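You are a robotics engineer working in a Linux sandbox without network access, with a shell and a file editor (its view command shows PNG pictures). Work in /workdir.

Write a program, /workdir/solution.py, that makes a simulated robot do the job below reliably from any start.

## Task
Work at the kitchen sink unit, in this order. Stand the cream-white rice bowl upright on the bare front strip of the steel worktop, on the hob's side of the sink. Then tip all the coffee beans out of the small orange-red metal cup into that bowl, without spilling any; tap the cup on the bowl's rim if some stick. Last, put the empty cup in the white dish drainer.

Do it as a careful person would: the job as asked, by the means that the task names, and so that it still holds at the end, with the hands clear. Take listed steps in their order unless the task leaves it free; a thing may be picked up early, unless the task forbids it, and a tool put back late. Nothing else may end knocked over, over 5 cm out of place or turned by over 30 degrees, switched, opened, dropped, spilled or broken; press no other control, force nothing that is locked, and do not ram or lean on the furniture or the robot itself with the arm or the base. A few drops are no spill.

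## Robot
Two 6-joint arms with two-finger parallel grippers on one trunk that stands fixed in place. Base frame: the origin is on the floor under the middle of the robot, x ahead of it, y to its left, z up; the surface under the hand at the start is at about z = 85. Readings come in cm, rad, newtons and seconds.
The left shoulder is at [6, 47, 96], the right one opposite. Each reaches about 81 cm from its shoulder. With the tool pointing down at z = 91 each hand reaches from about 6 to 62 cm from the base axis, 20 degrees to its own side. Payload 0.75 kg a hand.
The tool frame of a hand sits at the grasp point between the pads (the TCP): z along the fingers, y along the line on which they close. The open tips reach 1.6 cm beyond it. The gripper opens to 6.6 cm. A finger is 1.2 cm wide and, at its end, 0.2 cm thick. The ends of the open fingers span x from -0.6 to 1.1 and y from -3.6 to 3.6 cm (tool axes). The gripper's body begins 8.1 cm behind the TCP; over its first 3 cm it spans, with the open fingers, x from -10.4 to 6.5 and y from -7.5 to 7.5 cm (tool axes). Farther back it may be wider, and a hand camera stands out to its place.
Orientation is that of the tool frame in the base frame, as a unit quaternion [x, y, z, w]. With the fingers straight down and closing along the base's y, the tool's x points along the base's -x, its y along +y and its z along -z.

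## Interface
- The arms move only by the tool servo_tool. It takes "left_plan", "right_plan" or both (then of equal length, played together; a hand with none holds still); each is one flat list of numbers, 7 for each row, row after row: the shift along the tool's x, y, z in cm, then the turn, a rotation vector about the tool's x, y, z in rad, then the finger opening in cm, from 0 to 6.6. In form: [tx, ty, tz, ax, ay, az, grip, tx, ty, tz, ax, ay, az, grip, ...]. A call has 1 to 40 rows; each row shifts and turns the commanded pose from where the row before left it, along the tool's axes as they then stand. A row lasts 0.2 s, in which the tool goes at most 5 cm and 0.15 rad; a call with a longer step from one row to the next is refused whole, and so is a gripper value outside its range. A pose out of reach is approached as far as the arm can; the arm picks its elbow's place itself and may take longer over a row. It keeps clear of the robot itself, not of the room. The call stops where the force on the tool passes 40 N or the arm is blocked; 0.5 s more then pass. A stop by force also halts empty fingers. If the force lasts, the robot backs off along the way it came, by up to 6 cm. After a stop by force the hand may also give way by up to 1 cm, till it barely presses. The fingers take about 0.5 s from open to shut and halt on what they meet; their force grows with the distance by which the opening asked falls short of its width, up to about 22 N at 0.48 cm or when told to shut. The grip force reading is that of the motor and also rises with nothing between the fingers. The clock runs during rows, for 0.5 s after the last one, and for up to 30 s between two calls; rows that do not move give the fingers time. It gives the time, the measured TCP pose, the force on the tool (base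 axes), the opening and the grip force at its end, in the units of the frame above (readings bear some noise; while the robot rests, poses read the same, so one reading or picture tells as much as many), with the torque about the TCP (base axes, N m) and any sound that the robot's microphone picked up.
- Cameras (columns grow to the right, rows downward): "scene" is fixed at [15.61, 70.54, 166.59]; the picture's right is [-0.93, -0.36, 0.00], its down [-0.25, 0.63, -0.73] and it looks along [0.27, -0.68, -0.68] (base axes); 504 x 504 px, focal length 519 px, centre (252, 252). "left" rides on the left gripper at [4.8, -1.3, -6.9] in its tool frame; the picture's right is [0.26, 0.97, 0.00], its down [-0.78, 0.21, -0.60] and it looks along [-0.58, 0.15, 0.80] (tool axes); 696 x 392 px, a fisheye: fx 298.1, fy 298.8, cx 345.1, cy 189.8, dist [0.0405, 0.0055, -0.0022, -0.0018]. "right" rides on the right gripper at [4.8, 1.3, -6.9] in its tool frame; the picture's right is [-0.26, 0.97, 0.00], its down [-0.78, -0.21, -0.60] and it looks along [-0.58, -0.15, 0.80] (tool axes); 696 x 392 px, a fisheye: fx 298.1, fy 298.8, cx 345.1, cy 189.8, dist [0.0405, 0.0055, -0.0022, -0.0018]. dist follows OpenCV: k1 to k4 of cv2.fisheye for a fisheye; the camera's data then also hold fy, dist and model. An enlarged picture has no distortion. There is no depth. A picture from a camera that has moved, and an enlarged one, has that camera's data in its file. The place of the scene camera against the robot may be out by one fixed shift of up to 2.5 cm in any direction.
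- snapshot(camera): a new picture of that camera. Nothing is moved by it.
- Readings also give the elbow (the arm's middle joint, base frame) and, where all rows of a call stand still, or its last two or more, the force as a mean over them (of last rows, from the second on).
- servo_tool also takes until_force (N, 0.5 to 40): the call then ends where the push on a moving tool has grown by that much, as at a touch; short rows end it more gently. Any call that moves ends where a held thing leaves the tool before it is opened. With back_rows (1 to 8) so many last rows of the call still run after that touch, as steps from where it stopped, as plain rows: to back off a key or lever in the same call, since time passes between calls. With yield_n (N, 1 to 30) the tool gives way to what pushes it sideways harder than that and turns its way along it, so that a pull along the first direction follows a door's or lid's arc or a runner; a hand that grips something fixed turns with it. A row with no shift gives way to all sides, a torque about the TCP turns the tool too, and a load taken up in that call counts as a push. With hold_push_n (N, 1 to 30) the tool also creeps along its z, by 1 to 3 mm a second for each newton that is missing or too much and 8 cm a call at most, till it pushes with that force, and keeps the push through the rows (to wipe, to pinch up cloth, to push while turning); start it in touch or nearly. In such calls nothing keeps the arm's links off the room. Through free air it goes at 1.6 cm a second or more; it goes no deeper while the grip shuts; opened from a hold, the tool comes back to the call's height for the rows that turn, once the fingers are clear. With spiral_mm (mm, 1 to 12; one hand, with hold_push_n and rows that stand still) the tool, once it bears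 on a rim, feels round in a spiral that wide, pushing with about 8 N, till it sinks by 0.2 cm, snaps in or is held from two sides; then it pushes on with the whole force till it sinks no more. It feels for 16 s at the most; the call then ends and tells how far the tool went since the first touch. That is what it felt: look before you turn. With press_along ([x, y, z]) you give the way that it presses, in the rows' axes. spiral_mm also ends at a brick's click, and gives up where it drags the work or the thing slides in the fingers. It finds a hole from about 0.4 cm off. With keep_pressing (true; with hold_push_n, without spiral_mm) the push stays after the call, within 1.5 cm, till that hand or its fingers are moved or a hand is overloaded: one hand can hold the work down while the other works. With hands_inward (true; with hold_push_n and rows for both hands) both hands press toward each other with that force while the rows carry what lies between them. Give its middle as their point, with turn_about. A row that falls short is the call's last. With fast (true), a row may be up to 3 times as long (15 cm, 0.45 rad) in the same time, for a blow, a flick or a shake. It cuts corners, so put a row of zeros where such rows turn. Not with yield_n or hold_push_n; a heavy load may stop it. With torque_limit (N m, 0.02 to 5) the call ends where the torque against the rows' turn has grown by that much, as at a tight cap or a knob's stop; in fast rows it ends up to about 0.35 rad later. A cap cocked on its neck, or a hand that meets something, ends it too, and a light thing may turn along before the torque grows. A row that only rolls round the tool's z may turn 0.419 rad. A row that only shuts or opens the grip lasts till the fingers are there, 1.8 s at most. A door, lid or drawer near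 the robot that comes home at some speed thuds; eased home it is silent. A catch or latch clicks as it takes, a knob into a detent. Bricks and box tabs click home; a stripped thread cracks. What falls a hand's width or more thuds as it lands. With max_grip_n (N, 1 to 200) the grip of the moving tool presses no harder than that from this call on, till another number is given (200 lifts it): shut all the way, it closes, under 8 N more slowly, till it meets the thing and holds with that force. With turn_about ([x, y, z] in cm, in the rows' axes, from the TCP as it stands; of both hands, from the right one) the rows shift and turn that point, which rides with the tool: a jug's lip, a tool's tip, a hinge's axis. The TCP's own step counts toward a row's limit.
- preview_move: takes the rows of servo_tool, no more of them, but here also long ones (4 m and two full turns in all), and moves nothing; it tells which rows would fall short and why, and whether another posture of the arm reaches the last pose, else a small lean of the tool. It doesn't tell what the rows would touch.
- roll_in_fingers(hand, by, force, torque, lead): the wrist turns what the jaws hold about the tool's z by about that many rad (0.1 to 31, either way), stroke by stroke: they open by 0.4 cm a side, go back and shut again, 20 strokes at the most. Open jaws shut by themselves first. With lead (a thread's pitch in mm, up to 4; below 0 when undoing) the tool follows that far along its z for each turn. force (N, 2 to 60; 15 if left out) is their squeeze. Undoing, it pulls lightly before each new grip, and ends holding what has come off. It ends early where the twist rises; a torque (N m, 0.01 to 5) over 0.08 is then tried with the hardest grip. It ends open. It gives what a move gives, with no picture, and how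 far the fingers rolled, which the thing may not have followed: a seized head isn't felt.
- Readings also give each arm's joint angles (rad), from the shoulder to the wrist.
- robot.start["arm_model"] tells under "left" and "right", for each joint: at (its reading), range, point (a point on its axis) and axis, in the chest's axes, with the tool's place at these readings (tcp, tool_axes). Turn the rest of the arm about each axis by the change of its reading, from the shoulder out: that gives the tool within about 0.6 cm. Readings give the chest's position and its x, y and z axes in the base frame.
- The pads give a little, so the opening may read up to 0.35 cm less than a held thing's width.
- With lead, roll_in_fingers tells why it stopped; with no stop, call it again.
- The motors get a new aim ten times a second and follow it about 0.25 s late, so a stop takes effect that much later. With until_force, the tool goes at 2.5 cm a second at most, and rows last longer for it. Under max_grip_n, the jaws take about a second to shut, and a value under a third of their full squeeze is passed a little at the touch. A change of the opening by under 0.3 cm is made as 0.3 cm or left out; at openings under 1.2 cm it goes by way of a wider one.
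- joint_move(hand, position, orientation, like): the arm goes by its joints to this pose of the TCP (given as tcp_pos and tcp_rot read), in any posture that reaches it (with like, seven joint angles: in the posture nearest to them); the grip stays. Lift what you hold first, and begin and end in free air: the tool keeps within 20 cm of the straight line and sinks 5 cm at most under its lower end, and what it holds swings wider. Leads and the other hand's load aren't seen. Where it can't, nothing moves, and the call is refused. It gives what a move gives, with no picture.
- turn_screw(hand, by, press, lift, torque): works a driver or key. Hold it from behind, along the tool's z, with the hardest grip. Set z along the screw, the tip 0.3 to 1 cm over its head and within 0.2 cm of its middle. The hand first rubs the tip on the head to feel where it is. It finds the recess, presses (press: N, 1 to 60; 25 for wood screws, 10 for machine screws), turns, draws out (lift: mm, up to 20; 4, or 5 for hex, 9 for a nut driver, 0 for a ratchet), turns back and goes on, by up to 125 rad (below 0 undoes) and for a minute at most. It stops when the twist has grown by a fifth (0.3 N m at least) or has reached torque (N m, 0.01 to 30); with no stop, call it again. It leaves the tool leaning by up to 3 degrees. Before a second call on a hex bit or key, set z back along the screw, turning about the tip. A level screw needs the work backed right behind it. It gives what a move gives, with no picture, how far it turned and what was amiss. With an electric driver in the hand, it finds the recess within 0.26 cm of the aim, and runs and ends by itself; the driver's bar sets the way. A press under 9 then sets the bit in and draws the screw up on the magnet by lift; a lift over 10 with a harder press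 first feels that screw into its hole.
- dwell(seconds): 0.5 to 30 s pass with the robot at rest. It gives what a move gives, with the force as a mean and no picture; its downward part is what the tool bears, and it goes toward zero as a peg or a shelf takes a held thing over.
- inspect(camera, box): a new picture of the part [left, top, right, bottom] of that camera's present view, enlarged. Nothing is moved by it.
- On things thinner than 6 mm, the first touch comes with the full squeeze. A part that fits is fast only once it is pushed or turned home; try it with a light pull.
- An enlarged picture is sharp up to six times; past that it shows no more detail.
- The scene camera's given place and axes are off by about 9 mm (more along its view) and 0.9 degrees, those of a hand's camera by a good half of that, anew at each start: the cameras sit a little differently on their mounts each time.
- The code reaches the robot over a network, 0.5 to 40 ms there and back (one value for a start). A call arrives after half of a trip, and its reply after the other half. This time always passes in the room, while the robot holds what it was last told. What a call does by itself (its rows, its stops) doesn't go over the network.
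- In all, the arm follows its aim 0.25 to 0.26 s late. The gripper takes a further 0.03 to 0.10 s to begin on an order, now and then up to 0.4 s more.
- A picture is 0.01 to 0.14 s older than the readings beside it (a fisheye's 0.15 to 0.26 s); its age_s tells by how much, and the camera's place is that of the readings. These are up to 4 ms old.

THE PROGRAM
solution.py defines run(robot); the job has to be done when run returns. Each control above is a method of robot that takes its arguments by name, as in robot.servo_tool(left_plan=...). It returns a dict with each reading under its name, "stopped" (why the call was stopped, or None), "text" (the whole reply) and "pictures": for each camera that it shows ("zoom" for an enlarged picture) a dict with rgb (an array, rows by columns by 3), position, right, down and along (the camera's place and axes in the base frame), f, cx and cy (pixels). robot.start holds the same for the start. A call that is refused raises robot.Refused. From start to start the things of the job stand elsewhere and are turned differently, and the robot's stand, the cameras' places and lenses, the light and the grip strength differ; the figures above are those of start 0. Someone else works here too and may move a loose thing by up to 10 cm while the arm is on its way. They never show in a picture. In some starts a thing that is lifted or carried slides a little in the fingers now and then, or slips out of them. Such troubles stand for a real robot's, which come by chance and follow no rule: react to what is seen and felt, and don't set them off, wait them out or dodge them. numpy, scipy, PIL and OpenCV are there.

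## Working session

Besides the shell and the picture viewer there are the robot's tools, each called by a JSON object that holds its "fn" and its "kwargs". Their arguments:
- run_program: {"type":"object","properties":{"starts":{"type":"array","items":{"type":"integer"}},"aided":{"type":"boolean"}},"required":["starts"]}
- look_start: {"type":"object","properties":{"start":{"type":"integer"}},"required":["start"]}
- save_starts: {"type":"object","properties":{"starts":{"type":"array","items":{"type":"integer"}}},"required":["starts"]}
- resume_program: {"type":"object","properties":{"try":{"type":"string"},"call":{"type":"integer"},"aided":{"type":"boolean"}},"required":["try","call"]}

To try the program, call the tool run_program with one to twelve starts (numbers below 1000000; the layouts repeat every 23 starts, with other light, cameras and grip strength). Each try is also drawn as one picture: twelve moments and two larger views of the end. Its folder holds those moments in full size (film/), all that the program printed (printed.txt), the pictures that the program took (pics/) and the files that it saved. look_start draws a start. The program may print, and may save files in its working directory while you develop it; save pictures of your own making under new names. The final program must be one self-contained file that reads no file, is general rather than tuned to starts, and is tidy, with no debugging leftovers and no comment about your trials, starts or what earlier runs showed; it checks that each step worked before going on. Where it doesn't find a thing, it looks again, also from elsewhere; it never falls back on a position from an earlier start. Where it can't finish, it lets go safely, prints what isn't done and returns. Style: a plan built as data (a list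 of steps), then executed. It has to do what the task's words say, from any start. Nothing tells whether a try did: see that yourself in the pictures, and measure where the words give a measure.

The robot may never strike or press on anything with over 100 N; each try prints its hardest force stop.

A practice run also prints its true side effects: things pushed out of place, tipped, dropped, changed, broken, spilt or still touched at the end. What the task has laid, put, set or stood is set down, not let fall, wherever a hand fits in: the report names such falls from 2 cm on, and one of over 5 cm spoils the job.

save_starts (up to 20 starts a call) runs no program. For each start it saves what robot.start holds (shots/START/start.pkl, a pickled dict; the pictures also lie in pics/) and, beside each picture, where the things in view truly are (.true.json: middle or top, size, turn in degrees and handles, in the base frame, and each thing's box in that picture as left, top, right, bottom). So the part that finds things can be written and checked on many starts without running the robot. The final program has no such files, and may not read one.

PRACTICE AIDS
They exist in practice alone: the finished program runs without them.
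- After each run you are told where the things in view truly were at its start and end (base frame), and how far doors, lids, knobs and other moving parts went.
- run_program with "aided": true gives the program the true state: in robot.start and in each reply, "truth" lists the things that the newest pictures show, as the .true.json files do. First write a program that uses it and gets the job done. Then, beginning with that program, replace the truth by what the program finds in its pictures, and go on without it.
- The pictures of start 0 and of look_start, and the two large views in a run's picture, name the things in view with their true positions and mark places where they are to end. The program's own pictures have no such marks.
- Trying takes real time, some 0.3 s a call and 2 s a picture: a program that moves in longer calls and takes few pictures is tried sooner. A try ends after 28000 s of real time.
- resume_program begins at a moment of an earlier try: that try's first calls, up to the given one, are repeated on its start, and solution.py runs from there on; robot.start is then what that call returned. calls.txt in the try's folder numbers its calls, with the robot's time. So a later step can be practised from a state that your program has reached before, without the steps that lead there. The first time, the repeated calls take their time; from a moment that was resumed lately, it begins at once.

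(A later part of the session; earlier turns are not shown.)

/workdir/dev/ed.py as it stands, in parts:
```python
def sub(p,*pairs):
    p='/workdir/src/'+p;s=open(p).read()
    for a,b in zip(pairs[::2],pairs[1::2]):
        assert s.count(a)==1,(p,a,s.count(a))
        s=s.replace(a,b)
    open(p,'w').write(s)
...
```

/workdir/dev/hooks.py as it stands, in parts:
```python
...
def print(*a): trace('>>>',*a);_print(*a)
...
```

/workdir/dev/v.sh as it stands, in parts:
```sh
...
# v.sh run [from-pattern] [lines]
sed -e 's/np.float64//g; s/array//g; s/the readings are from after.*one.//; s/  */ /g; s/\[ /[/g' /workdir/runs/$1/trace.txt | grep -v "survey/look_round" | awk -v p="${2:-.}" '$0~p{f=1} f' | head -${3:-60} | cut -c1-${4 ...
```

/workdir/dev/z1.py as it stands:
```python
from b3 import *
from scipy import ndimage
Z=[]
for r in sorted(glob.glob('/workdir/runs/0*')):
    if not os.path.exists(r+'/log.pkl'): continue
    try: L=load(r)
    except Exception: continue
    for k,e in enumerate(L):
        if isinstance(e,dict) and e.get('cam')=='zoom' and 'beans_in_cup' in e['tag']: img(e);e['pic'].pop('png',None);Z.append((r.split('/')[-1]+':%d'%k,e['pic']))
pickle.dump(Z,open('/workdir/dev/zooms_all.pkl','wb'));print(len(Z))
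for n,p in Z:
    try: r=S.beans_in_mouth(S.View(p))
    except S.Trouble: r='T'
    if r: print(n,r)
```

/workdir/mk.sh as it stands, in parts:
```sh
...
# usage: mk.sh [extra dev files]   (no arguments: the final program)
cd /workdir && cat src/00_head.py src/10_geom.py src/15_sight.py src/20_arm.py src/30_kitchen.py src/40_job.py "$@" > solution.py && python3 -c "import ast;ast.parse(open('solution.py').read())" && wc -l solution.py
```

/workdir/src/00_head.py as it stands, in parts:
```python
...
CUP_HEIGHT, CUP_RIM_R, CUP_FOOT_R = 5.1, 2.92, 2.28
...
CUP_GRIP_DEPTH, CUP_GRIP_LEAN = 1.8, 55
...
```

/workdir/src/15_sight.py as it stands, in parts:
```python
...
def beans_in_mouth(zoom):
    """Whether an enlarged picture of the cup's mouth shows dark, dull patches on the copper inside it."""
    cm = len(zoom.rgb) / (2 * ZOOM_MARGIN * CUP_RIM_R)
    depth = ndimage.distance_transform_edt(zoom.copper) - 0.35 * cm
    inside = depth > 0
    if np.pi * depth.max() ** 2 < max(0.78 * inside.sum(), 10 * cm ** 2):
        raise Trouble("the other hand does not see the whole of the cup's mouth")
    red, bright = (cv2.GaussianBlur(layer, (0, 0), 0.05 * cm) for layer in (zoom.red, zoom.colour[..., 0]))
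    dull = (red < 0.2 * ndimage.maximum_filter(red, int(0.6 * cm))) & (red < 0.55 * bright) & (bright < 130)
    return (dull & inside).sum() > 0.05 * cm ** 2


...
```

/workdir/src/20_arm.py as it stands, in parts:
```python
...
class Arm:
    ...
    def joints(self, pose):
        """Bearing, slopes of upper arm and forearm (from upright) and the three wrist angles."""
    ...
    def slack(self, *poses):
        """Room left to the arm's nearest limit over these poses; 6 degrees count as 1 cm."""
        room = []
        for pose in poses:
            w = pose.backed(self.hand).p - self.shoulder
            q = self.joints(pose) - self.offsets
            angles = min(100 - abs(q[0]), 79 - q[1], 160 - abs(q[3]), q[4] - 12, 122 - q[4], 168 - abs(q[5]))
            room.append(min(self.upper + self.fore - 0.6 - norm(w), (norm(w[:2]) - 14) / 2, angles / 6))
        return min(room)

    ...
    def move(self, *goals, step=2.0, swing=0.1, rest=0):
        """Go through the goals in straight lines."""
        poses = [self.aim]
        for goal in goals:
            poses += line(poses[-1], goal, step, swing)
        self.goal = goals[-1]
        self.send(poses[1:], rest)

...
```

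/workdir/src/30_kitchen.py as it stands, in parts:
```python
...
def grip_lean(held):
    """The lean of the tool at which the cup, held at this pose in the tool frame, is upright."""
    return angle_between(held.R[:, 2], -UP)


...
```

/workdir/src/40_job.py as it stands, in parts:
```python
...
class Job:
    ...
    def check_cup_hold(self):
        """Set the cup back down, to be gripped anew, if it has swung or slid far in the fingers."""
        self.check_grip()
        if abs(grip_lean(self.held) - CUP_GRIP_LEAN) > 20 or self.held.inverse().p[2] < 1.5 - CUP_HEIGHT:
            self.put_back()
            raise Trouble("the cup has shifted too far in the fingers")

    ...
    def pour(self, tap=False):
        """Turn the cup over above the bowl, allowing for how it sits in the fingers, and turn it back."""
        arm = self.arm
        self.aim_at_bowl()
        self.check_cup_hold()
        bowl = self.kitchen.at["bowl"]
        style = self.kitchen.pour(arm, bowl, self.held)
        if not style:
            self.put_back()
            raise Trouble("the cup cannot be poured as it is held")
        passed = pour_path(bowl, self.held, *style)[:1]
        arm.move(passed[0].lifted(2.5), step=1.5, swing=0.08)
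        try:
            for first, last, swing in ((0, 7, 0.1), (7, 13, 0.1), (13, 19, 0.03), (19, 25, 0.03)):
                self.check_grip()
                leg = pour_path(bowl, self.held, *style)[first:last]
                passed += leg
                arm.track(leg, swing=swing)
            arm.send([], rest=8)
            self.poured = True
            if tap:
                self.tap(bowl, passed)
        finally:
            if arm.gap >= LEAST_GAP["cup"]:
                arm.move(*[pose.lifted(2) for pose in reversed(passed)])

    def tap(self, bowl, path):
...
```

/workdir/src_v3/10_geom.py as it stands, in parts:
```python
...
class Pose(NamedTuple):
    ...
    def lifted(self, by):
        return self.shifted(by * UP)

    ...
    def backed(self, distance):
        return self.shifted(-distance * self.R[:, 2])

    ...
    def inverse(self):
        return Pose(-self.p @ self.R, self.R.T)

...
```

```bash
cd /workdir/dev && python3 - <<'E'
from ed import *
sub('20_arm.py','''        """Room left to the arm's nearest limit over these poses; 6 degrees count as 1 cm."""
        room = []
        for pose in poses:
            w = pose.backed(self.hand).p - self.shoulder
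            q = self.joints(pose) - self.offsets
''','''        """Room left to the arm's nearest limit on a way through these poses; 6 degrees count as 1 cm."""
        room = []
        for pose, q in zip(poses, np.unwrap([self.joints(pose) - self.offsets for pose in poses], period=360, axis=0)):
            w = pose.backed(self.hand).p - self.shoulder
''')
sub('40_job.py','''        if abs(grip_lean(self.held) - CUP_GRIP_LEAN) > 20 or self.held.inverse().p[2] < 1.5 - CUP_HEIGHT:
''','''        if not (41 < grip_lean(self.held) < 75 and 0.9 < -self.held.inverse().p[2] < CUP_HEIGHT - 1.5):
''','''                arm.move(*[pose.lifted(2) for pose in reversed(passed)])
''','''                reached = np.argmax([np.sum(pose.R * arm.pose.R) for pose in passed])
                arm.move(*[pose.lifted(2) for pose in passed[reached::-1]])
''')
sub('15_sight.py','''    dull = (red < 0.2 * ndimage.maximum_filter(red, int(0.6 * cm))) & (red < 0.55 * bright) & (bright < 130)
''','''    around = ndimage.maximum_filter(red, int(0.6 * cm))
    dull = (around > 35) & (red < 0.2 * around) & (red < 0.55 * bright) & (bright < 130)
''')
E
cd .. && ./mk.sh dev/hooks.py && cd dev && head -20 b3.py && python3 -c "import numpy;print(numpy.__version__)" && python3 z1.py
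```

```text
1395 solution.py
import sys,time;sys.path.insert(0,'dev')
from logs import *
from lib import *
S,ns=build()
np.set_printoptions(precision=2,suppress=True,linewidth=200)
def view(e):
    img(e);v=S.View(e['pic']);a=S.Arm(Fake(),e['cam']);d=e['arms'][e['cam']]
    a.offsets=d['offsets'];a.mount=S.Pose(*d['mount']);a.told_mount=S.Pose(*d['told'])
    v.joints=a.joints(v.pose.then(a.told_mount.inverse()));return a.place_camera(v)
if __name__=='__main__':
    print([int(S.beans_in_mouth(S.View(p))) for n,p in pickle.load(open('/tmp/zooms.pkl','rb'))])
    L=load('/workdir/runs/015_start13');V=[view(e) for e in L[28:32]];print([e['tag'] for e in L[28:33]])
    looks=S.LOOKS['bowl'];near=S.Pose(*L[28]['at']['bowl'])
    for n in (1,2,3):
        views=V[:n];mid=looks.search(views,near);print('mid',mid.p);t=time.time();res=[]
        for yaw in range(0,360,45):
          for tl in (25,47):
            g=S.Pose(S.at_height(mid.p,91),S.rot_z(yaw)@S.rot_y(tl))
            p,s=S.fit_outline(views,looks.outline,g,(2,2,1,12,12,0));res.append((s.mean(),yaw,tl,p.p,round(S.tilt(p)),round(S.bearing(p.R[:,2])),s))
        for r in sorted(res,key=lambda r:-r[0])[:5]: print(n,*r)
2.3.5
81
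015_start2:27 True
015_start2:35 True
015_start2:43 True
015_start20:27 True
015_start20:35 True
015_start20:43 True
015_start20:51 True
015_start7:27 True
015_start7:35 True
015_start7:43 True
015_start7:51 True
017_start2:29 T
017_start2:38 T
017_start2:47 T
017_start20:29 True
017_start44:29 True
017_start44:38 True
017_start44:47 T
020_start14:62 True
020_start15:29 True
021_start10:39 True
```

{"fn": "run_program", "kwargs": {"starts": [57,58,60,61,62,63,64,65,66,67,68,82], "aided": true}}

```text
start 57: the program ran to its end; ended at 261 s after 193 calls; force stops 0; side effects: none; picture: runs/022_start57/film.png
truly, at the start (base frame, cm): rice bowl middle [56.0, 2.9, 89.0], turned 0.0 degrees; steel worktop top [37.0, -28.0, 85.0], turned 0.0 degrees; coffee bean cup middle [31.7, -5.5, 87.8], turned 82.0 degrees; dish drainer middle [59.7, 2.7, 90.1], turned 8.0 degrees; induction hob lower button middle [46.7, -33.2, 86.6], slid to -0.0 (shut 0.0, open 0.2); induction hob higher button middle [46.7, -37.2, 86.6], slid to -0.0 (shut 0.0, open 0.2); drip tub middle [59.7, 2.7, 89.6], turned 8.0 degrees
truly, at the end (base frame, cm): rice bowl middle [37.7, -27.9, 88.0], turned -38.0 degrees; steel worktop top [37.0, -28.0, 85.0], turned 0.0 degrees; coffee bean cup middle [60.3, 5.7, 88.7], turned 97.0 degrees; dish drainer middle [59.7, 2.7, 90.1], turned 8.0 degrees; kitchen light switch middle [26.3, -78.3, 122.3], turned to 5.0 degrees (shut -5.0, open 5.0); induction hob power button middle [46.7, -42.2, 86.6], slid to -0.0 (shut 0.0, open 0.2); induction hob higher button middle [46.7, -37.2, 86.6], slid to -0.0 (shut 0.0, open 0.2); induction hob lower button middle [46.7, -33.2, 86.6], slid to -0.0 (shut 0.0, open 0.2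); kitchen tap spout middle [63.8, 34.3, 97.7], turned to 0.0 degrees (shut -35.0, open 35.0)
truly, parts that move: induction hob lower button slides from 0 (shut) to 2 (open) mm: -0 at the start, -0 to -0 on the way, -0 at the end; induction hob higher button slides from 0 (shut) to 2 (open) mm: -0 at the start, -0 to -0 on the way, -0 at the end; kitchen tap spout turns from -35 (shut) to 35 (open) degrees: 0 at the start, 0 to 0 on the way, 0 at the end; induction hob power button slides from 0 (shut) to 2 (open) mm: -0 at the start, -0 to -0 on the way, -0 at the end; kitchen tap lever turns from 0 (shut) to 25 (open) degrees: -0 at the start, -0 to -0 on the way, -0 at the end; kitchen tap heat collar turns from -40 (shut) to 40 (open) degrees: -0 at the start, -0 to -0 on the way, -0 at the end; kitchen light switch turns from -5 (shut) to 5 (open) degrees: 5 at the start, 5 to 5 on the way, 5 at the end
The job is done.

start 58: the program ran to its end; ended at 324 s after 247 calls; force stops 0; side effects: none; picture: runs/022_start58/film.png
truly, at the start (base frame, cm): rice bowl middle [51.0, 2.9, 89.0], turned 0.0 degrees; steel worktop top [32.0, -28.0, 85.0], turned 0.0 degrees; coffee bean cup middle [28.1, -7.5, 87.5], turned 140.0 degrees; dish drainer middle [54.7, 2.7, 90.1], turned 8.0 degrees; induction hob lower button middle [41.7, -33.2, 86.6], slid to -0.0 (shut 0.0, open 0.2); kitchen tap spout middle [58.8, 34.3, 97.7], turned to 0.0 degrees (shut -35.0, open 35.0); induction hob higher button middle [41.7, -37.2, 86.6], slid to -0.0 (shut 0.0, open 0.2); induction hob power button middle [41.7, -42.2, 86.6], slid to -0.0 (shut 0.0, open 0.2); kitchen tap lever middle [70.7, 36.0, 103.6], turned to -0.0 degrees (shut 0.0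, open 25.0)
truly, at the end (base frame, cm): rice bowl middle [32.5, -27.8, 88.0], turned -23.0 degrees; steel worktop top [32.0, -28.0, 85.0], turned 0.0 degrees; coffee bean cup middle [57.7, 4.9, 88.6], turned 137.0 degrees; dish drainer middle [54.7, 2.7, 90.1], turned 8.0 degrees; induction hob power button middle [41.7, -42.2, 86.6], slid to -0.0 (shut 0.0, open 0.2); induction hob higher button middle [41.7, -37.2, 86.6], slid to -0.0 (shut 0.0, open 0.2); kitchen light switch middle [21.3, -78.3, 122.3], turned to 5.0 degrees (shut -5.0, open 5.0); induction hob lower button middle [41.7, -33.2, 86.6], slid to -0.0 (shut 0.0, open 0.2); kitchen tap spout middle [58.8, 34.3, 97.7], turned to 0.0 degrees (shut -35.0, open 35.0)
truly, parts that move: induction hob lower button slides from 0 (shut) to 2 (open) mm: -0 at the start, -0 to -0 on the way, -0 at the end; kitchen tap spout turns from -35 (shut) to 35 (open) degrees: 0 at the start, 0 to 0 on the way, 0 at the end; induction hob higher button slides from 0 (shut) to 2 (open) mm: -0 at the start, -0 to -0 on the way, -0 at the end; induction hob power button slides from 0 (shut) to 2 (open) mm: -0 at the start, -0 to -0 on the way, -0 at the end; kitchen tap lever turns from 0 (shut) to 25 (open) degrees: -0 at the start, -0 to -0 on the way, -0 at the end; window crescent latch turns from 0 (shut) to 170 (open) degrees: -0 at the start, -0 to -0 on the way, -0 at the end; kitchen tap heat collar turns from -40 (shut) to 40 (open) degrees: -0 at the start, -0 to -0 on the way, -0 at the end; kitchen light switch turns from -5 (shut) to 5 (open) degrees: 5 at the start, 5 to 5 on the way, 5 at the end
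Trouble, trying to get the last bean out of the cup: the cup has shifted too far in the fingers.
The job is done.

start 60: the program ran to its end; ended at 261 s after 194 calls; force stops 0; side effects: none; picture: runs/022_start60/film.png
truly, at the start (base frame, cm): rice bowl middle [51.0, -2.1, 89.0], turned 0.0 degrees; steel worktop top [32.0, -33.0, 85.0], turned 0.0 degrees; coffee bean cup middle [27.8, -5.9, 87.7], turned -127.0 degrees; dish drainer middle [54.7, -2.3, 90.1], turned 8.0 degrees; induction hob lower button middle [41.7, -38.2, 86.6], slid to -0.0 (shut 0.0, open 0.2); kitchen tap spout middle [58.8, 29.3, 97.7], turned to 0.0 degrees (shut -35.0, open 35.0); induction hob higher button middle [41.7, -42.2, 86.6], slid to -0.0 (shut 0.0, open 0.2); drip tub middle [54.7, -2.3, 89.6], turned 8.0 degrees; induction hob power button middle [41.7, -47.2, 86.6], slid to -0.0 (shut 0.0, open 0.2)
truly, at the end (base frame, cm): rice bowl middle [32.4, -33.3, 88.0], turned -60.0 degrees; steel worktop top [32.0, -33.0, 85.0], turned 0.0 degrees; coffee bean cup middle [61.5, 0.4, 88.6], turned -142.0 degrees; dish drainer middle [54.7, -2.3, 90.1], turned 8.0 degrees; induction hob higher button middle [41.7, -42.2, 86.6], slid to -0.0 (shut 0.0, open 0.2); induction hob power button middle [41.7, -47.2, 86.6], slid to -0.0 (shut 0.0, open 0.2); induction hob lower button middle [41.7, -38.2, 86.6], slid to -0.0 (shut 0.0, open 0.2); kitchen light switch middle [21.3, -83.3, 122.3], turned to 5.0 degrees (shut -5.0, open 5.0); kitchen tap spout middle [58.8, 29.3, 97.7], turned to 0.0 degrees (shut -35.0, open 35.0)
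truly, parts that move: induction hob lower button slides from 0 (shut) to 2 (open) mm: -0 at the start, -0 to -0 on the way, -0 at the end; kitchen tap spout turns from -35 (shut) to 35 (open) degrees: 0 at the start, 0 to 0 on the way, 0 at the end; induction hob higher button slides from 0 (shut) to 2 (open) mm: -0 at the start, -0 to -0 on the way, -0 at the end; induction hob power button slides from 0 (shut) to 2 (open) mm: -0 at the start, -0 to -0 on the way, -0 at the end; kitchen tap lever turns from 0 (shut) to 25 (open) degrees: -0 at the start, -0 to -0 on the way, -0 at the end; window crescent latch turns from 0 (shut) to 170 (open) degrees: -0 at the start, -0 to -0 on the way, -0 at the end; kitchen tap heat collar turns from -40 (shut) to 40 (open) degrees: -0 at the start, -0 to -0 on the way, -0 at the end; kitchen light switch turns from -5 (shut) to 5 (open) degrees: 5 at the start, 5 to 5 on the way, 5 at the end
The job is done.

start 61: the program ran to its end; ended at 253 s after 188 calls; force stops 0; side effects: none; picture: runs/022_start61/film.png
truly, at the start (base frame, cm): rice bowl middle [51.0, -2.1, 89.0], turned 0.0 degrees; steel worktop top [32.0, -33.0, 85.0], turned 0.0 degrees; coffee bean cup middle [26.9, -13.9, 87.8], turned -76.0 degrees; dish drainer middle [54.7, -2.3, 90.1], turned 8.0 degrees; induction hob lower button middle [41.7, -38.2, 86.6], slid to -0.0 (shut 0.0, open 0.2); kitchen tap spout middle [58.8, 29.3, 97.7], turned to 0.0 degrees (shut -35.0, open 35.0); induction hob higher button middle [41.7, -42.2, 86.6], slid to -0.0 (shut 0.0, open 0.2); induction hob power button middle [41.7, -47.2, 86.6], slid to -0.0 (shut 0.0, open 0.2); drip tub middle [54.7, -2.3, 89.6], turned 8.0 degrees
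truly, at the end (base frame, cm): rice bowl middle [32.2, -33.5, 88.0], turned -41.0 degrees; steel worktop top [32.0, -33.0, 85.0], turned 0.0 degrees; coffee bean cup middle [60.7, -1.4, 88.6], turned -99.0 degrees; dish drainer middle [54.7, -2.3, 90.1], turned 8.0 degrees; induction hob higher button middle [41.7, -42.2, 86.6], slid to -0.0 (shut 0.0, open 0.2); induction hob power button middle [41.7, -47.2, 86.6], slid to -0.0 (shut 0.0, open 0.2); induction hob lower button middle [41.7, -38.2, 86.6], slid to -0.0 (shut 0.0, open 0.2); kitchen light switch middle [21.3, -83.3, 122.3], turned to 5.0 degrees (shut -5.0, open 5.0); kitchen tap spout middle [58.8, 29.3, 97.7], turned to 0.0 degrees (shut -35.0, open 35.0)
truly, parts that move: induction hob lower button slides from 0 (shut) to 2 (open) mm: -0 at the start, -0 to -0 on the way, -0 at the end; kitchen tap spout turns from -35 (shut) to 35 (open) degrees: 0 at the start, 0 to 0 on the way, 0 at the end; induction hob higher button slides from 0 (shut) to 2 (open) mm: -0 at the start, -0 to -0 on the way, -0 at the end; induction hob power button slides from 0 (shut) to 2 (open) mm: -0 at the start, -0 to -0 on the way, -0 at the end; kitchen tap lever turns from 0 (shut) to 25 (open) degrees: -0 at the start, -0 to -0 on the way, -0 at the end; window crescent latch turns from 0 (shut) to 170 (open) degrees: -0 at the start, -0 to -0 on the way, -0 at the end; kitchen tap heat collar turns from -40 (shut) to 40 (open) degrees: -0 at the start, -0 to -0 on the way, -0 at the end; kitchen light switch turns from -5 (shut) to 5 (open) degrees: 5 at the start, 5 to 5 on the way, 5 at the end
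The job is done.

start 62: the program ran to its end; ended at 264 s after 193 calls; force stops 0; side effects: none; picture: runs/022_start62/film.png
truly, at the start (base frame, cm): rice bowl middle [51.0, -2.1, 89.0], turned 0.0 degrees; steel worktop top [32.0, -33.0, 85.0], turned 0.0 degrees; coffee bean cup middle [28.1, -14.6, 87.5], turned -8.0 degrees; dish drainer middle [54.7, -2.3, 90.1], turned 8.0 degrees; induction hob lower button middle [41.7, -38.2, 86.6], slid to -0.0 (shut 0.0, open 0.2); induction hob higher button middle [41.7, -42.2, 86.6], slid to -0.0 (shut 0.0, open 0.2); kitchen tap spout middle [58.8, 29.3, 97.7], turned to 0.0 degrees (shut -35.0, open 35.0); induction hob power button middle [41.7, -47.2, 86.6], slid to -0.0 (shut 0.0, open 0.2)
truly, at the end (base frame, cm): rice bowl middle [32.6, -35.8, 88.0], turned -64.0 degrees; steel worktop top [32.0, -33.0, 85.0], turned 0.0 degrees; coffee bean cup middle [56.5, -3.5, 88.6], turned -34.0 degrees; dish drainer middle [54.7, -2.3, 90.1], turned 8.0 degrees; induction hob higher button middle [41.7, -42.2, 86.6], slid to -0.0 (shut 0.0, open 0.2); induction hob power button middle [41.7, -47.2, 86.6], slid to -0.0 (shut 0.0, open 0.2); induction hob lower button middle [41.7, -38.2, 86.6], slid to -0.0 (shut 0.0, open 0.2); kitchen light switch middle [21.3, -83.3, 122.3], turned to 5.0 degrees (shut -5.0, open 5.0); kitchen tap spout middle [58.8, 29.3, 97.7], turned to 0.0 degrees (shut -35.0, open 35.0)
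truly, parts that move: induction hob lower button slides from 0 (shut) to 2 (open) mm: -0 at the start, -0 to -0 on the way, -0 at the end; induction hob higher button slides from 0 (shut) to 2 (open) mm: -0 at the start, -0 to -0 on the way, -0 at the end; kitchen tap spout turns from -35 (shut) to 35 (open) degrees: 0 at the start, 0 to 0 on the way, 0 at the end; induction hob power button slides from 0 (shut) to 2 (open) mm: -0 at the start, -0 to -0 on the way, -0 at the end; kitchen tap lever turns from 0 (shut) to 25 (open) degrees: -0 at the start, -0 to -0 on the way, -0 at the end; kitchen tap heat collar turns from -40 (shut) to 40 (open) degrees: -0 at the start, -0 to -0 on the way, -0 at the end; kitchen light switch turns from -5 (shut) to 5 (open) degrees: 5 at the start, 5 to 5 on the way, 5 at the end
The job is done.

start 63: the program ran to its end; ended at 261 s after 195 calls; force stops 0; side effects: none; picture: runs/022_start63/film.png
truly, at the start (base frame, cm): rice bowl middle [51.0, 2.9, 89.0], turned 0.0 degrees; steel worktop top [32.0, -28.0, 85.0], turned 0.0 degrees; coffee bean cup middle [28.7, 1.8, 87.5], turned 71.0 degrees; dish drainer middle [54.7, 2.7, 90.1], turned 8.0 degrees; induction hob lower button middle [41.7, -33.2, 86.6], slid to -0.0 (shut 0.0, open 0.2); induction hob higher button middle [41.7, -37.2, 86.6], slid to -0.0 (shut 0.0, open 0.2); drip tub middle [54.7, 2.7, 89.6], turned 8.0 degrees; kitchen tap spout middle [58.8, 34.3, 97.7], turned to 0.0 degrees (shut -35.0, open 35.0); induction hob power button middle [41.7, -42.2, 86.6], slid to -0.0 (shut 0.0, open 0.2)
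truly, at the end (base frame, cm): rice bowl middle [32.2, -27.7, 88.0], turned -23.0 degrees; steel worktop top [32.0, -28.0, 85.0], turned 0.0 degrees; coffee bean cup middle [57.6, 3.4, 88.6], turned 52.0 degrees; dish drainer middle [54.7, 2.7, 90.1], turned 8.0 degrees; induction hob power button middle [41.7, -42.2, 86.6], slid to -0.0 (shut 0.0, open 0.2); induction hob higher button middle [41.7, -37.2, 86.6], slid to -0.0 (shut 0.0, open 0.2); kitchen light switch middle [21.3, -78.3, 122.3], turned to 5.0 degrees (shut -5.0, open 5.0); induction hob lower button middle [41.7, -33.2, 86.6], slid to -0.0 (shut 0.0, open 0.2)
truly, parts that move: induction hob lower button slides from 0 (shut) to 2 (open) mm: -0 at the start, -0 to -0 on the way, -0 at the end; induction hob higher button slides from 0 (shut) to 2 (open) mm: -0 at the start, -0 to -0 on the way, -0 at the end; kitchen tap spout turns from -35 (shut) to 35 (open) degrees: 0 at the start, 0 to 0 on the way, 0 at the end; induction hob power button slides from 0 (shut) to 2 (open) mm: -0 at the start, -0 to -0 on the way, -0 at the end; kitchen tap lever turns from 0 (shut) to 25 (open) degrees: -0 at the start, -0 to -0 on the way, -0 at the end; window crescent latch turns from 0 (shut) to 170 (open) degrees: -0 at the start, -0 to -0 on the way, -0 at the end; kitchen tap heat collar turns from -40 (shut) to 40 (open) degrees: -0 at the start, -0 to -0 on the way, -0 at the end; kitchen light switch turns from -5 (shut) to 5 (open) degrees: 5 at the start, 5 to 5 on the way, 5 at the end
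The job is done.

start 64: the program ran to its end; ended at 270 s after 191 calls; force stops 0; side effects: none; picture: runs/022_start64/film.png
truly, at the start (base frame, cm): rice bowl middle [51.0, -7.1, 89.0], turned 0.0 degrees; steel worktop top [32.0, -38.0, 85.0], turned 0.0 degrees; coffee bean cup middle [27.2, -4.7, 87.7], turned 86.0 degrees; dish drainer middle [54.7, -7.3, 90.1], turned 8.0 degrees; kitchen tap spout middle [58.8, 24.3, 97.7], turned to 0.0 degrees (shut -35.0, open 35.0); induction hob lower button middle [41.7, -43.2, 86.6], slid to -0.0 (shut 0.0, open 0.2); induction hob higher button middle [41.7, -47.2, 86.6], slid to -0.0 (shut 0.0, open 0.2); dish cloth middle [68.2, 56.4, 90.5], its own corners [[60.1, 49.6, 85.3], [73.9, 48.5, 85.3], [75.7, 62.7, 88.5], [62.0, 62.8, 87.4]], 61% lying open; kitchen tap lever middle [70.7, 26.0, 103.6], turned to -0.0 degrees (shut 0.0, open 25.0); induction hob power button middle [41.7, -52.2, 86.6], slid to -0.0 (shut 0.0, open 0.2); drip tub middle [54.7, -7.3, 89.6], turned 8.0 degrees; steel scourer middle [73.7, 39.5, 87.2], turned 9.0 degrees
truly, at the end (base frame, cm): rice bowl middle [32.2, -37.9, 88.0], turned -24.0 degrees; steel worktop top [32.0, -38.0, 85.0], turned 0.0 degrees; coffee bean cup middle [59.3, -9.1, 88.5], turned 41.0 degrees; dish drainer middle [54.7, -7.3, 90.1], turned 8.0 degrees; induction hob lower button middle [41.7, -43.2, 86.6], slid to -0.0 (shut 0.0, open 0.2); induction hob higher button middle [41.7, -47.2, 86.6], slid to -0.0 (shut 0.0, open 0.2); induction hob power button middle [41.7, -52.2, 86.6], slid to -0.0 (shut 0.0, open 0.2); kitchen tap spout middle [58.8, 24.3, 97.7], turned to 0.0 degrees (shut -35.0, open 35.0);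 kitchen light switch middle [21.3, -88.3, 122.3], turned to 5.0 degrees (shut -5.0, open 5.0)
truly, parts that move: kitchen tap spout turns from -35 (shut) to 35 (open) degrees: 0 at the start, 0 to 0 on the way, 0 at the end; induction hob lower button slides from 0 (shut) to 2 (open) mm: -0 at the start, -0 to -0 on the way, -0 at the end; induction hob higher button slides from 0 (shut) to 2 (open) mm: -0 at the start, -0 to -0 on the way, -0 at the end; kitchen tap lever turns from 0 (shut) to 25 (open) degrees: -0 at the start, -0 to -0 on the way, -0 at the end; induction hob power button slides from 0 (shut) to 2 (open) mm: -0 at the start, -0 to -0 on the way, -0 at the end; kitchen tap heat collar turns from -40 (shut) to 40 (open) degrees: -0 at the start, -0 to -0 on the way, -0 at the end; window crescent latch turns from 0 (shut) to 170 (open) degrees: -0 at the start, -0 to -0 on the way, -0 at the end; kitchen light switch turns from -5 (shut) to 5 (open) degrees: 5 at the start, 5 to 5 on the way, 5 at the end
The job is done.

start 65: the program ran to its end; ended at 256 s after 192 calls; force stops 0; side effects: none; picture: runs/022_start65/film.png
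truly, at the start (base frame, cm): rice bowl middle [51.0, -2.1, 89.0], turned 0.0 degrees; steel worktop top [32.0, -33.0, 85.0], turned 0.0 degrees; coffee bean cup middle [26.8, -18.7, 87.8], turned 86.0 degrees; dish drainer middle [54.7, -2.3, 90.1], turned 8.0 degrees; induction hob lower button middle [41.7, -38.2, 86.6], slid to -0.0 (shut 0.0, open 0.2); kitchen tap spout middle [58.8, 29.3, 97.7], turned to 0.0 degrees (shut -35.0, open 35.0); induction hob higher button middle [41.7, -42.2, 86.6], slid to -0.0 (shut 0.0, open 0.2); induction hob power button middle [41.7, -47.2, 86.6], slid to -0.0 (shut 0.0, open 0.2)
truly, at the end (base frame, cm): rice bowl middle [32.5, -39.0, 88.0], turned -82.0 degrees; steel worktop top [32.0, -33.0, 85.0], turned 0.0 degrees; coffee bean cup middle [60.8, -2.6, 88.6], turned 144.0 degrees; dish drainer middle [54.7, -2.3, 90.1], turned 8.0 degrees; induction hob power button middle [41.7, -47.2, 86.6], slid to -0.0 (shut 0.0, open 0.2); induction hob higher button middle [41.7, -42.2, 86.6], slid to -0.0 (shut 0.0, open 0.2); induction hob lower button middle [41.7, -38.2, 86.6], slid to -0.0 (shut 0.0, open 0.2); kitchen light switch middle [21.3, -83.3, 122.3], turned to 5.0 degrees (shut -5.0, open 5.0); kitchen tap spout middle [58.8, 29.3, 97.7], turned to 0.0 degrees (shut -35.0, open 35.0)
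truly, parts that move: induction hob lower button slides from 0 (shut) to 2 (open) mm: -0 at the start, -0 to -0 on the way, -0 at the end; kitchen tap spout turns from -35 (shut) to 35 (open) degrees: 0 at the start, 0 to 0 on the way, 0 at the end; induction hob higher button slides from 0 (shut) to 2 (open) mm: -0 at the start, -0 to -0 on the way, -0 at the end; induction hob power button slides from 0 (shut) to 2 (open) mm: -0 at the start, -0 to -0 on the way, -0 at the end; kitchen tap lever turns from 0 (shut) to 25 (open) degrees: -0 at the start, -0 to -0 on the way, -0 at the end; kitchen tap heat collar turns from -40 (shut) to 40 (open) degrees: -0 at the start, -0 to -0 on the way, -0 at the end; window crescent latch turns from 0 (shut) to 170 (open) degrees: -0 at the start, -0 to -0 on the way, -0 at the end; kitchen light switch turns from -5 (shut) to 5 (open) degrees: 5 at the start, 5 to 5 on the way, 5 at the end
The job is done.

start 66: the program ran to its end; ended at 271 s after 191 calls; force stops 0; side effects: none; picture: runs/022_start66/film.png
truly, at the start (base frame, cm): rice bowl middle [51.0, -7.1, 89.0], turned 0.0 degrees; steel worktop top [32.0, -38.0, 85.0], turned 0.0 degrees; coffee bean cup middle [27.4, -17.2, 87.7], turned 9.0 degrees; dish drainer middle [54.7, -7.3, 90.1], turned 8.0 degrees; induction hob lower button middle [41.7, -43.2, 86.6], slid to -0.0 (shut 0.0, open 0.2); kitchen tap spout middle [58.8, 24.3, 97.7], turned to 0.0 degrees (shut -35.0, open 35.0); induction hob higher button middle [41.7, -47.2, 86.6], slid to -0.0 (shut 0.0, open 0.2); drip tub middle [54.7, -7.3, 89.6], turned 8.0 degrees; induction hob power button middle [41.7, -52.2, 86.6], slid to -0.0 (shut 0.0, open 0.2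)
truly, at the end (base frame, cm): rice bowl middle [32.9, -37.5, 88.0], turned -66.0 degrees; steel worktop top [32.0, -38.0, 85.0], turned 0.0 degrees; coffee bean cup middle [62.3, -10.5, 88.5], turned 32.0 degrees; dish drainer middle [54.7, -7.3, 90.1], turned 8.0 degrees; induction hob lower button middle [41.7, -43.2, 86.6], slid to -0.0 (shut 0.0, open 0.2); induction hob higher button middle [41.7, -47.2, 86.6], slid to -0.0 (shut 0.0, open 0.2); induction hob power button middle [41.7, -52.2, 86.6], slid to -0.0 (shut 0.0, open 0.2); kitchen tap spout middle [58.8, 24.3, 97.7], turned to 0.0 degrees (shut -35.0, open 35.0); kitchen light switch middle [21.3, -88.3, 122.3], turned to 5.0 degrees (shut -5.0, open 5.0)
truly, parts that move: induction hob lower button slides from 0 (shut) to 2 (open) mm: -0 at the start, -0 to -0 on the way, -0 at the end; kitchen tap spout turns from -35 (shut) to 35 (open) degrees: 0 at the start, 0 to 0 on the way, 0 at the end; induction hob higher button slides from 0 (shut) to 2 (open) mm: -0 at the start, -0 to -0 on the way, -0 at the end; induction hob power button slides from 0 (shut) to 2 (open) mm: -0 at the start, -0 to -0 on the way, -0 at the end; kitchen tap lever turns from 0 (shut) to 25 (open) degrees: -0 at the start, -0 to -0 on the way, -0 at the end; kitchen tap heat collar turns from -40 (shut) to 40 (open) degrees: -0 at the start, -0 to -0 on the way, -0 at the end; window crescent latch turns from 0 (shut) to 170 (open) degrees: -0 at the start, -0 to -0 on the way, -0 at the end; kitchen light switch turns from -5 (shut) to 5 (open) degrees: 5 at the start, 5 to 5 on the way, 5 at the end
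The job is done.

start 67: the program ran to its end; ended at 264 s after 197 calls; force stops 0; side effects: none; picture: runs/022_start67/film.png
truly, at the start (base frame, cm): rice bowl middle [51.0, -2.1, 89.0], turned 0.0 degrees; steel worktop top [32.0, -33.0, 85.0], turned 0.0 degrees; coffee bean cup middle [29.1, -14.4, 87.5], turned 95.0 degrees; dish drainer middle [54.7, -2.3, 90.1], turned 8.0 degrees; induction hob lower button middle [41.7, -38.2, 86.6], slid to -0.0 (shut 0.0, open 0.2); kitchen tap spout middle [58.8, 29.3, 97.7], turned to 0.0 degrees (shut -35.0, open 35.0); induction hob higher button middle [41.7, -42.2, 86.6], slid to -0.0 (shut 0.0, open 0.2); induction hob power button middle [41.7, -47.2, 86.6], slid to -0.0 (shut 0.0, open 0.2); drip tub middle [54.7, -2.3, 89.6], turned 8.0 degrees
truly, at the end (base frame, cm): rice bowl middle [32.2, -35.7, 88.0], turned -74.0 degrees; steel worktop top [32.0, -33.0, 85.0], turned 0.0 degrees; coffee bean cup middle [59.6, -2.7, 88.6], turned 67.0 degrees; dish drainer middle [54.7, -2.3, 90.1], turned 8.0 degrees; induction hob higher button middle [41.7, -42.2, 86.6], slid to -0.0 (shut 0.0, open 0.2); induction hob power button middle [41.7, -47.2, 86.6], slid to -0.0 (shut 0.0, open 0.2); induction hob lower button middle [41.7, -38.2, 86.6], slid to -0.0 (shut 0.0, open 0.2); kitchen light switch middle [21.3, -83.3, 122.3], turned to 5.0 degrees (shut -5.0, open 5.0); kitchen tap spout middle [58.8, 29.3, 97.7], turned to 0.0 degrees (shut -35.0, open 35.0)
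truly, parts that move: induction hob lower button slides from 0 (shut) to 2 (open) mm: -0 at the start, -0 to -0 on the way, -0 at the end; kitchen tap spout turns from -35 (shut) to 35 (open) degrees: 0 at the start, 0 to 0 on the way, 0 at the end; induction hob higher button slides from 0 (shut) to 2 (open) mm: -0 at the start, -0 to -0 on the way, -0 at the end; induction hob power button slides from 0 (shut) to 2 (open) mm: -0 at the start, -0 to -0 on the way, -0 at the end; kitchen tap lever turns from 0 (shut) to 25 (open) degrees: -0 at the start, -0 to -0 on the way, -0 at the end; kitchen tap heat collar turns from -40 (shut) to 40 (open) degrees: -0 at the start, -0 to -0 on the way, -0 at the end; window crescent latch turns from 0 (shut) to 170 (open) degrees: -0 at the start, -0 to -0 on the way, -0 at the end; kitchen light switch turns from -5 (shut) to 5 (open) degrees: 5 at the start, 5 to 5 on the way, 5 at the end
The job is done.

start 68: the program ran to its end; ended at 322 s after 237 calls; force stops 0; side effects: none; picture: runs/022_start68/film.png
truly, at the start (base frame, cm): rice bowl middle [56.0, 2.9, 89.0], turned 0.0 degrees; steel worktop top [37.0, -28.0, 85.0], turned 0.0 degrees; coffee bean cup middle [33.7, -15.5, 87.5], turned 158.0 degrees; dish drainer middle [59.7, 2.7, 90.1], turned 8.0 degrees; induction hob lower button middle [46.7, -33.2, 86.6], slid to -0.0 (shut 0.0, open 0.2); induction hob higher button middle [46.7, -37.2, 86.6], slid to -0.0 (shut 0.0, open 0.2); kitchen tap spout middle [63.8, 34.3, 97.7], turned to 0.0 degrees (shut -35.0, open 35.0); induction hob power button middle [46.7, -42.2, 86.6], slid to -0.0 (shut 0.0, open 0.2)
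truly, at the end (base frame, cm): rice bowl middle [37.5, -35.7, 88.0], turned -3.0 degrees; steel worktop top [37.0, -28.0, 85.0], turned 0.0 degrees; coffee bean cup middle [60.8, 5.8, 88.7], turned -153.0 degrees; dish drainer middle [59.5, 2.5, 90.1], turned 8.0 degrees; kitchen light switch middle [26.3, -78.3, 122.3], turned to 5.0 degrees (shut -5.0, open 5.0); induction hob power button middle [46.7, -42.2, 86.6], slid to -0.0 (shut 0.0, open 0.2); induction hob higher button middle [46.7, -37.2, 86.6], slid to -0.0 (shut 0.0, open 0.2); induction hob lower button middle [46.7, -33.2, 86.6], slid to -0.0 (shut 0.0, open 0.2)
truly, parts that move: induction hob lower button slides from 0 (shut) to 2 (open) mm: -0 at the start, -0 to -0 on the way, -0 at the end; induction hob higher button slides from 0 (shut) to 2 (open) mm: -0 at the start, -0 to -0 on the way, -0 at the end; kitchen tap spout turns from -35 (shut) to 35 (open) degrees: 0 at the start, 0 to 0 on the way, 0 at the end; induction hob power button slides from 0 (shut) to 2 (open) mm: -0 at the start, -0 to -0 on the way, -0 at the end; kitchen tap lever turns from 0 (shut) to 25 (open) degrees: -0 at the start, -0 to -0 on the way, -0 at the end; kitchen tap heat collar turns from -40 (shut) to 40 (open) degrees: -0 at the start, -0 to -0 on the way, -0 at the end; window crescent latch turns from 0 (shut) to 170 (open) degrees: -0 at the start, -0 to -0 on the way, -0 at the end; kitchen light switch turns from -5 (shut) to 5 (open) degrees: 5 at the start, 5 to 5 on the way, 5 at the end
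The job is done.

start 82: the program ran to its end; ended at 340 s after 225 calls; force stops 0; side effects: none; picture: runs/022_start82/film.png
truly, at the start (base frame, cm): rice bowl middle [51.0, 17.9, 89.0], turned 0.0 degrees; steel worktop top [32.0, -13.0, 85.0], turned 0.0 degrees; coffee bean cup middle [27.2, 19.8, 87.7], turned 137.0 degrees; dish drainer middle [54.7, 17.7, 90.1], turned 8.0 degrees; induction hob power button middle [41.7, -27.2, 86.6], slid to -0.0 (shut 0.0, open 0.2); induction hob higher button middle [41.7, -22.2, 86.6], slid to -0.0 (shut 0.0, open 0.2); induction hob lower button middle [41.7, -18.2, 86.6], slid to -0.0 (shut 0.0, open 0.2); drip tub middle [54.7, 17.7, 89.6], turned 8.0 degrees; kitchen tap spout middle [58.8, 49.3, 97.7], turned to 0.0 degrees (shut -35.0, open 35.0)
truly, at the end (base frame, cm): rice bowl middle [32.8, -2.5, 88.0], turned -36.0 degrees; steel worktop top [32.0, -13.0, 85.0], turned 0.0 degrees; coffee bean cup middle [61.4, 22.8, 88.7], turned -168.0 degrees; dish drainer middle [54.7, 17.7, 90.1], turned 8.0 degrees; induction hob power button middle [41.7, -27.2, 86.6], slid to -0.0 (shut 0.0, open 0.2); kitchen tap spout middle [58.8, 49.3, 97.7], turned to 0.0 degrees (shut -35.0, open 35.0); induction hob higher button middle [41.7, -22.2, 86.6], slid to -0.0 (shut 0.0, open 0.2); induction hob lower button middle [41.7, -18.2, 86.6], slid to -0.0 (shut 0.0, open 0.2)
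truly, parts that move: induction hob power button slides from 0 (shut) to 2 (open) mm: -0 at the start, -0 to -0 on the way, -0 at the end; induction hob higher button slides from 0 (shut) to 2 (open) mm: -0 at the start, -0 to -0 on the way, -0 at the end; induction hob lower button slides from 0 (shut) to 2 (open) mm: -0 at the start, -0 to -0 on the way, -0 at the end; kitchen tap spout turns from -35 (shut) to 35 (open) degrees: 0 at the start, 0 to 0 on the way, 0 at the end; window crescent latch turns from 0 (shut) to 170 (open) degrees: -0 at the start, -0 to -0 on the way, -0 at the end; kitchen tap lever turns from 0 (shut) to 25 (open) degrees: -0 at the start, -0 to -0 on the way, -0 at the end; kitchen tap heat collar turns from -40 (shut) to 40 (open) degrees: -0 at the start, -0 to -0 on the way, -0 at the end; kitchen light switch turns from -5 (shut) to 5 (open) degrees: 5 at the start, 5 to 5 on the way, 5 at the end
Trouble, trying to take the bowl: the right arm has no way to move the bowl.
The job is done.
```

```bash
cd /workdir && grep -E "NOTE|HELD|PLAN|TOUCH|BEANS|UNMOVED|>>>|CAL" runs/022_start68/trace.txt | sed -e 's/np.float64//g; s/array//g; s/  */ /g' | cut -c1-170; echo; grep -E "NOTE|HELD|TOUCH|BEANS|UNMOVED|>>>|CAL" runs/022_start58/trace.txt | sed -e 's/np.float64//g; s/array//g; s/  */ /g' | cut -c1-170
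```

```text
 CAL [ 0. 0.2 0.42 2.5 -1.92 0.1 ] [ 0.26 -0.05 0. ] 4.0s
 NOTE hob [ 62.38 -30.16 86.31] tilt 0 true [37.0, -28.0, 85.0]
 NOTE drainer [59.58 3.72 93.9 ] tilt 1 true [59.7, 2.7, 90.1]
 NOTE bowl [55.87 3.76 91.32] tilt 1 true [56.0, 2.9, 89.0]
 NOTE cup [ 33.89 -14.89 89.74] tilt 3 true [33.7, -15.5, 87.5]
 NOTE bowl [56.16 3.92 91.21] tilt 1 true [56.0, 2.9, 89.0]
 PLAN cup_grasp right 0.1s [(([ 33.82, -14.95, 87.94]), '-1/53')]
 PLAN stowage right 0.9s (([59.14, 6.69, 89.4 ]), '50/55')
 PLAN cup_grasp left 0.1s [(([ 33.82, -14.95, 87.94]), '-37/54')]
 PLAN stowage left 1.2s (([61.5 , 0.97, 89.4 ]), '-20/55')
 PLAN pour right 0.1s (-20, -1)
 PLAN bowl_move right 0.2s [(([52.06, 0.48, 90.36]), '40/23'), (([ 33.28, -38.8 , 90.05]), '40/23')]
 HELD bowl [ 0.12 -5.21 0.62] lean 19 tilt 1 mid [53.1 1.01 99.93] true [53.0, 0.0, 100.5] 1
 HELD bowl [ 0.15 -5.03 0.79] lean 16 tilt 7 mid [ 36.7 -36.18 99.5 ] true [36.1, -36.9, 100.1] 4
 TOUCH -0.87
 NOTE bowl [ 37.91 -35.16 90.53] tilt 2 true [37.5, -35.7, 88.0]
 NOTE cup [ 33.8 -14.96 90.23] tilt 1 true [33.7, -15.5, 87.5]
 PLAN pour right 0.1s (-20, -1)
 PLAN stowage right 0.9s (([59.14, 6.69, 89.4 ]), '50/55')
 PLAN cup_grasp right 0.1s [(([ 33.8 , -14.94, 88.43]), '0/55')]
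 HELD cup [-1.68 -0. -0.78] lean 57 tilt 2 mid [ 33.55 -15.28 89.22] true [33.4, -15.8, 89.6] 2
 PLAN pour right 0.1s (-20, -1)
 NOTE bowl [ 38.03 -35.18 90.3 ] tilt 2 true [37.5, -35.7, 88.0]
 HELD cup [-1.72 -0.09 -0.63] lean 59 tilt 28 mid [ 35.05 -24.8 99.58] true [34.7, -25.4, 100.0] 25
 PLAN pour right 0.1s (-20, -1)
 HELD cup [-1.71 -0.02 -0.71] lean 58 tilt 1 mid [ 37.8 -34.82 97.22] true [37.4, -35.5, 97.5] 3
 HELD cup [-1.68 -0.01 -0.75] lean 57 tilt 59 mid [ 37.62 -38.25 94.71] true [37.2, -38.9, 95.0] 58
 HELD cup [-1.68 -0.01 -0.76] lean 57 tilt 69 mid [ 41.14 -36.32 94.51] true [40.7, -37.0, 94.8] 69
 HELD cup [-1.7 -0.02 -0.69] lean 59 tilt 101 mid [ 40.72 -36.06 94.46] true [40.3, -36.7, 94.7] 99
 HELD cup [-1.7 -0.01 -0.76] lean 58 tilt 1 mid [ 37.87 -34.86 96.88] true [37.5, -35.5, 97.1] 2
 BEANS_IN_CUP False
 HELD cup [-1.67 -0.07 -0.79] lean 58 tilt 44 mid [ 36.42 -10.88 101.41] true [36.3, -11.5, 101.8] 46
 PLAN stowage right 0.9s (([58.94, 6.56, 89.37]), '50/58')
 UNMOVED 0.23
 NOTE drainer [59.49 3.7 93.81] tilt 1 true [59.5, 2.5, 90.1]
 HELD cup [-1.69 -0.04 -0.72] lean 60 tilt 69 mid [ 32.84 -8.14 102.3 ] true [32.7, -8.7, 102.7] 67
 PLAN stowage right 0.9s (([60.33, 6.73, 89.38]), '50/60')
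 UNMOVED 0.94
 HELD cup [-1.71 -0.03 -0.61] lean 61 tilt 2 mid [58.67 4.87 98.58] true [58.8, 3.9, 99.2] 1
 TOUCH -0.63
 NOTE cup [60.51 6.55 90.6 ] tilt 1 true [60.8, 5.8, 88.7]
 NOTE bowl [ 37.93 -35.12 90.45] tilt 2 true [37.5, -35.7, 88.0]
 BEANS_IN_BOWL True [ 5.15 7.08 11.07 18.03 138.05]
>>> The job is done.

 CAL [ 0. 0.05 0.01 -0.44 0.9 -0.79] [-0.05 -0.23 -0.25] 3.3s
 NOTE hob [ 56.74 -31.27 86.67] tilt 0 true [32.0, -28.0, 85.0]
 NOTE drainer [54.4 2.69 94.32] tilt 1 true [54.7, 2.7, 90.1]
 NOTE bowl [50.74 2.7 91.75] tilt 2 true [51.0, 2.9, 89.0]
 NOTE cup [27.84 -7.65 90.04] tilt 1 true [28.1, -7.5, 87.5]
 NOTE bowl [50.93 2.75 91.71] tilt 2 true [51.0, 2.9, 89.0]
 HELD bowl [-0.4 -5.3 1.08] lean 19 tilt 3 mid [ 49.32 2.47 100.37] true [49.0, 2.6, 100.5] 3
 HELD bowl [-0.67 -5.17 1.49] lean 18 tilt 5 mid [ 30.79 -27.89 98.66] true [30.6, -27.7, 98.9] 4
 TOUCH -0.54
 NOTE bowl [ 32.13 -27.97 90.86] tilt 1 true [32.5, -27.8, 88.0]
 NOTE cup [27.75 -7.64 90.52] tilt 0 true [28.1, -7.5, 87.5]
 HELD cup [-1.71 0.04 -0.83] lean 56 tilt 3 mid [27.79 -7.93 89.18] true [28.1, -7.9, 89.3] 2
 NOTE bowl [ 32.41 -28.13 90.62] tilt 0 true [32.5, -27.8, 88.0]
 HELD cup [-1.95 -0.06 -1.04] lean 53 tilt 23 mid [ 27.61 -17.98 99.58] true [27.8, -17.8, 99.7] 22
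 HELD cup [-1.94 -0.08 -1.08] lean 53 tilt 2 mid [ 32.35 -27.87 97.65] true [32.6, -27.7, 97.8] 2
 HELD cup [-2.16 0.04 -1.28] lean 52 tilt 55 mid [ 32.51 -31.21 95.39] true [32.8, -31.0, 95.4] 53
 HELD cup [-2.6 0.04 -1.56] lean 52 tilt 64 mid [ 35.16 -28.63 95.12] true [35.3, -28.4, 95.1] 63
 HELD cup [-2.67 0.03 -1.38] lean 55 tilt 99 mid [ 35.23 -28.66 94.66] true [35.4, -28.5, 94.7] 95
 HELD cup [-3.66 -0.03 -1.54] lean 56 tilt 4 mid [ 32.98 -27.91 98.76] true [33.2, -27.9, 98.8] 3
 HELD cup [-3.96 -0.17 -1.63] lean 56 tilt 4 mid [ 26.38 -8.48 100.49] true [26.6, -8.5, 100.5] 3
 TOUCH 0.18
>>> Trouble, trying to get the last bean out of the cup: the cup has shifted too far in the fingers.
 NOTE cup [27.87 -7.18 90.5 ] tilt 2 true [28.2, -7.0, 87.5]
 HELD cup [-1.58 -0.04 -0.82] lean 56 tilt 2 mid [27.96 -7.31 88.99] true [28.2, -7.2, 89.1] 2
 HELD cup [-1.57 -0.06 -0.84] lean 55 tilt 1 mid [27.95 -7.26 89.03] true [28.2, -7.2, 89.1] 2
 BEANS_IN_CUP False
 HELD cup [-1.93 -0.02 -0.95] lean 55 tilt 48 mid [ 31.09 -10.45 101.5 ] true [31.3, -10.3, 101.6] 48
 UNMOVED 0.56
 HELD cup [-2.05 0.02 -1.27] lean 51 tilt 3 mid [54.72 3.57 98.94] true [54.9, 3.7, 99.0] 3
 TOUCH -0.23
 NOTE cup [57.38 4.52 91.14] tilt 1 true [57.7, 4.9, 88.6]
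 NOTE bowl [ 32.29 -28.02 90.76] tilt 4 true [32.5, -27.8, 88.0]
 BEANS_IN_BOWL True [ 4.52 8.47 12.32 19.31 124.32]
>>> The job is done.
```

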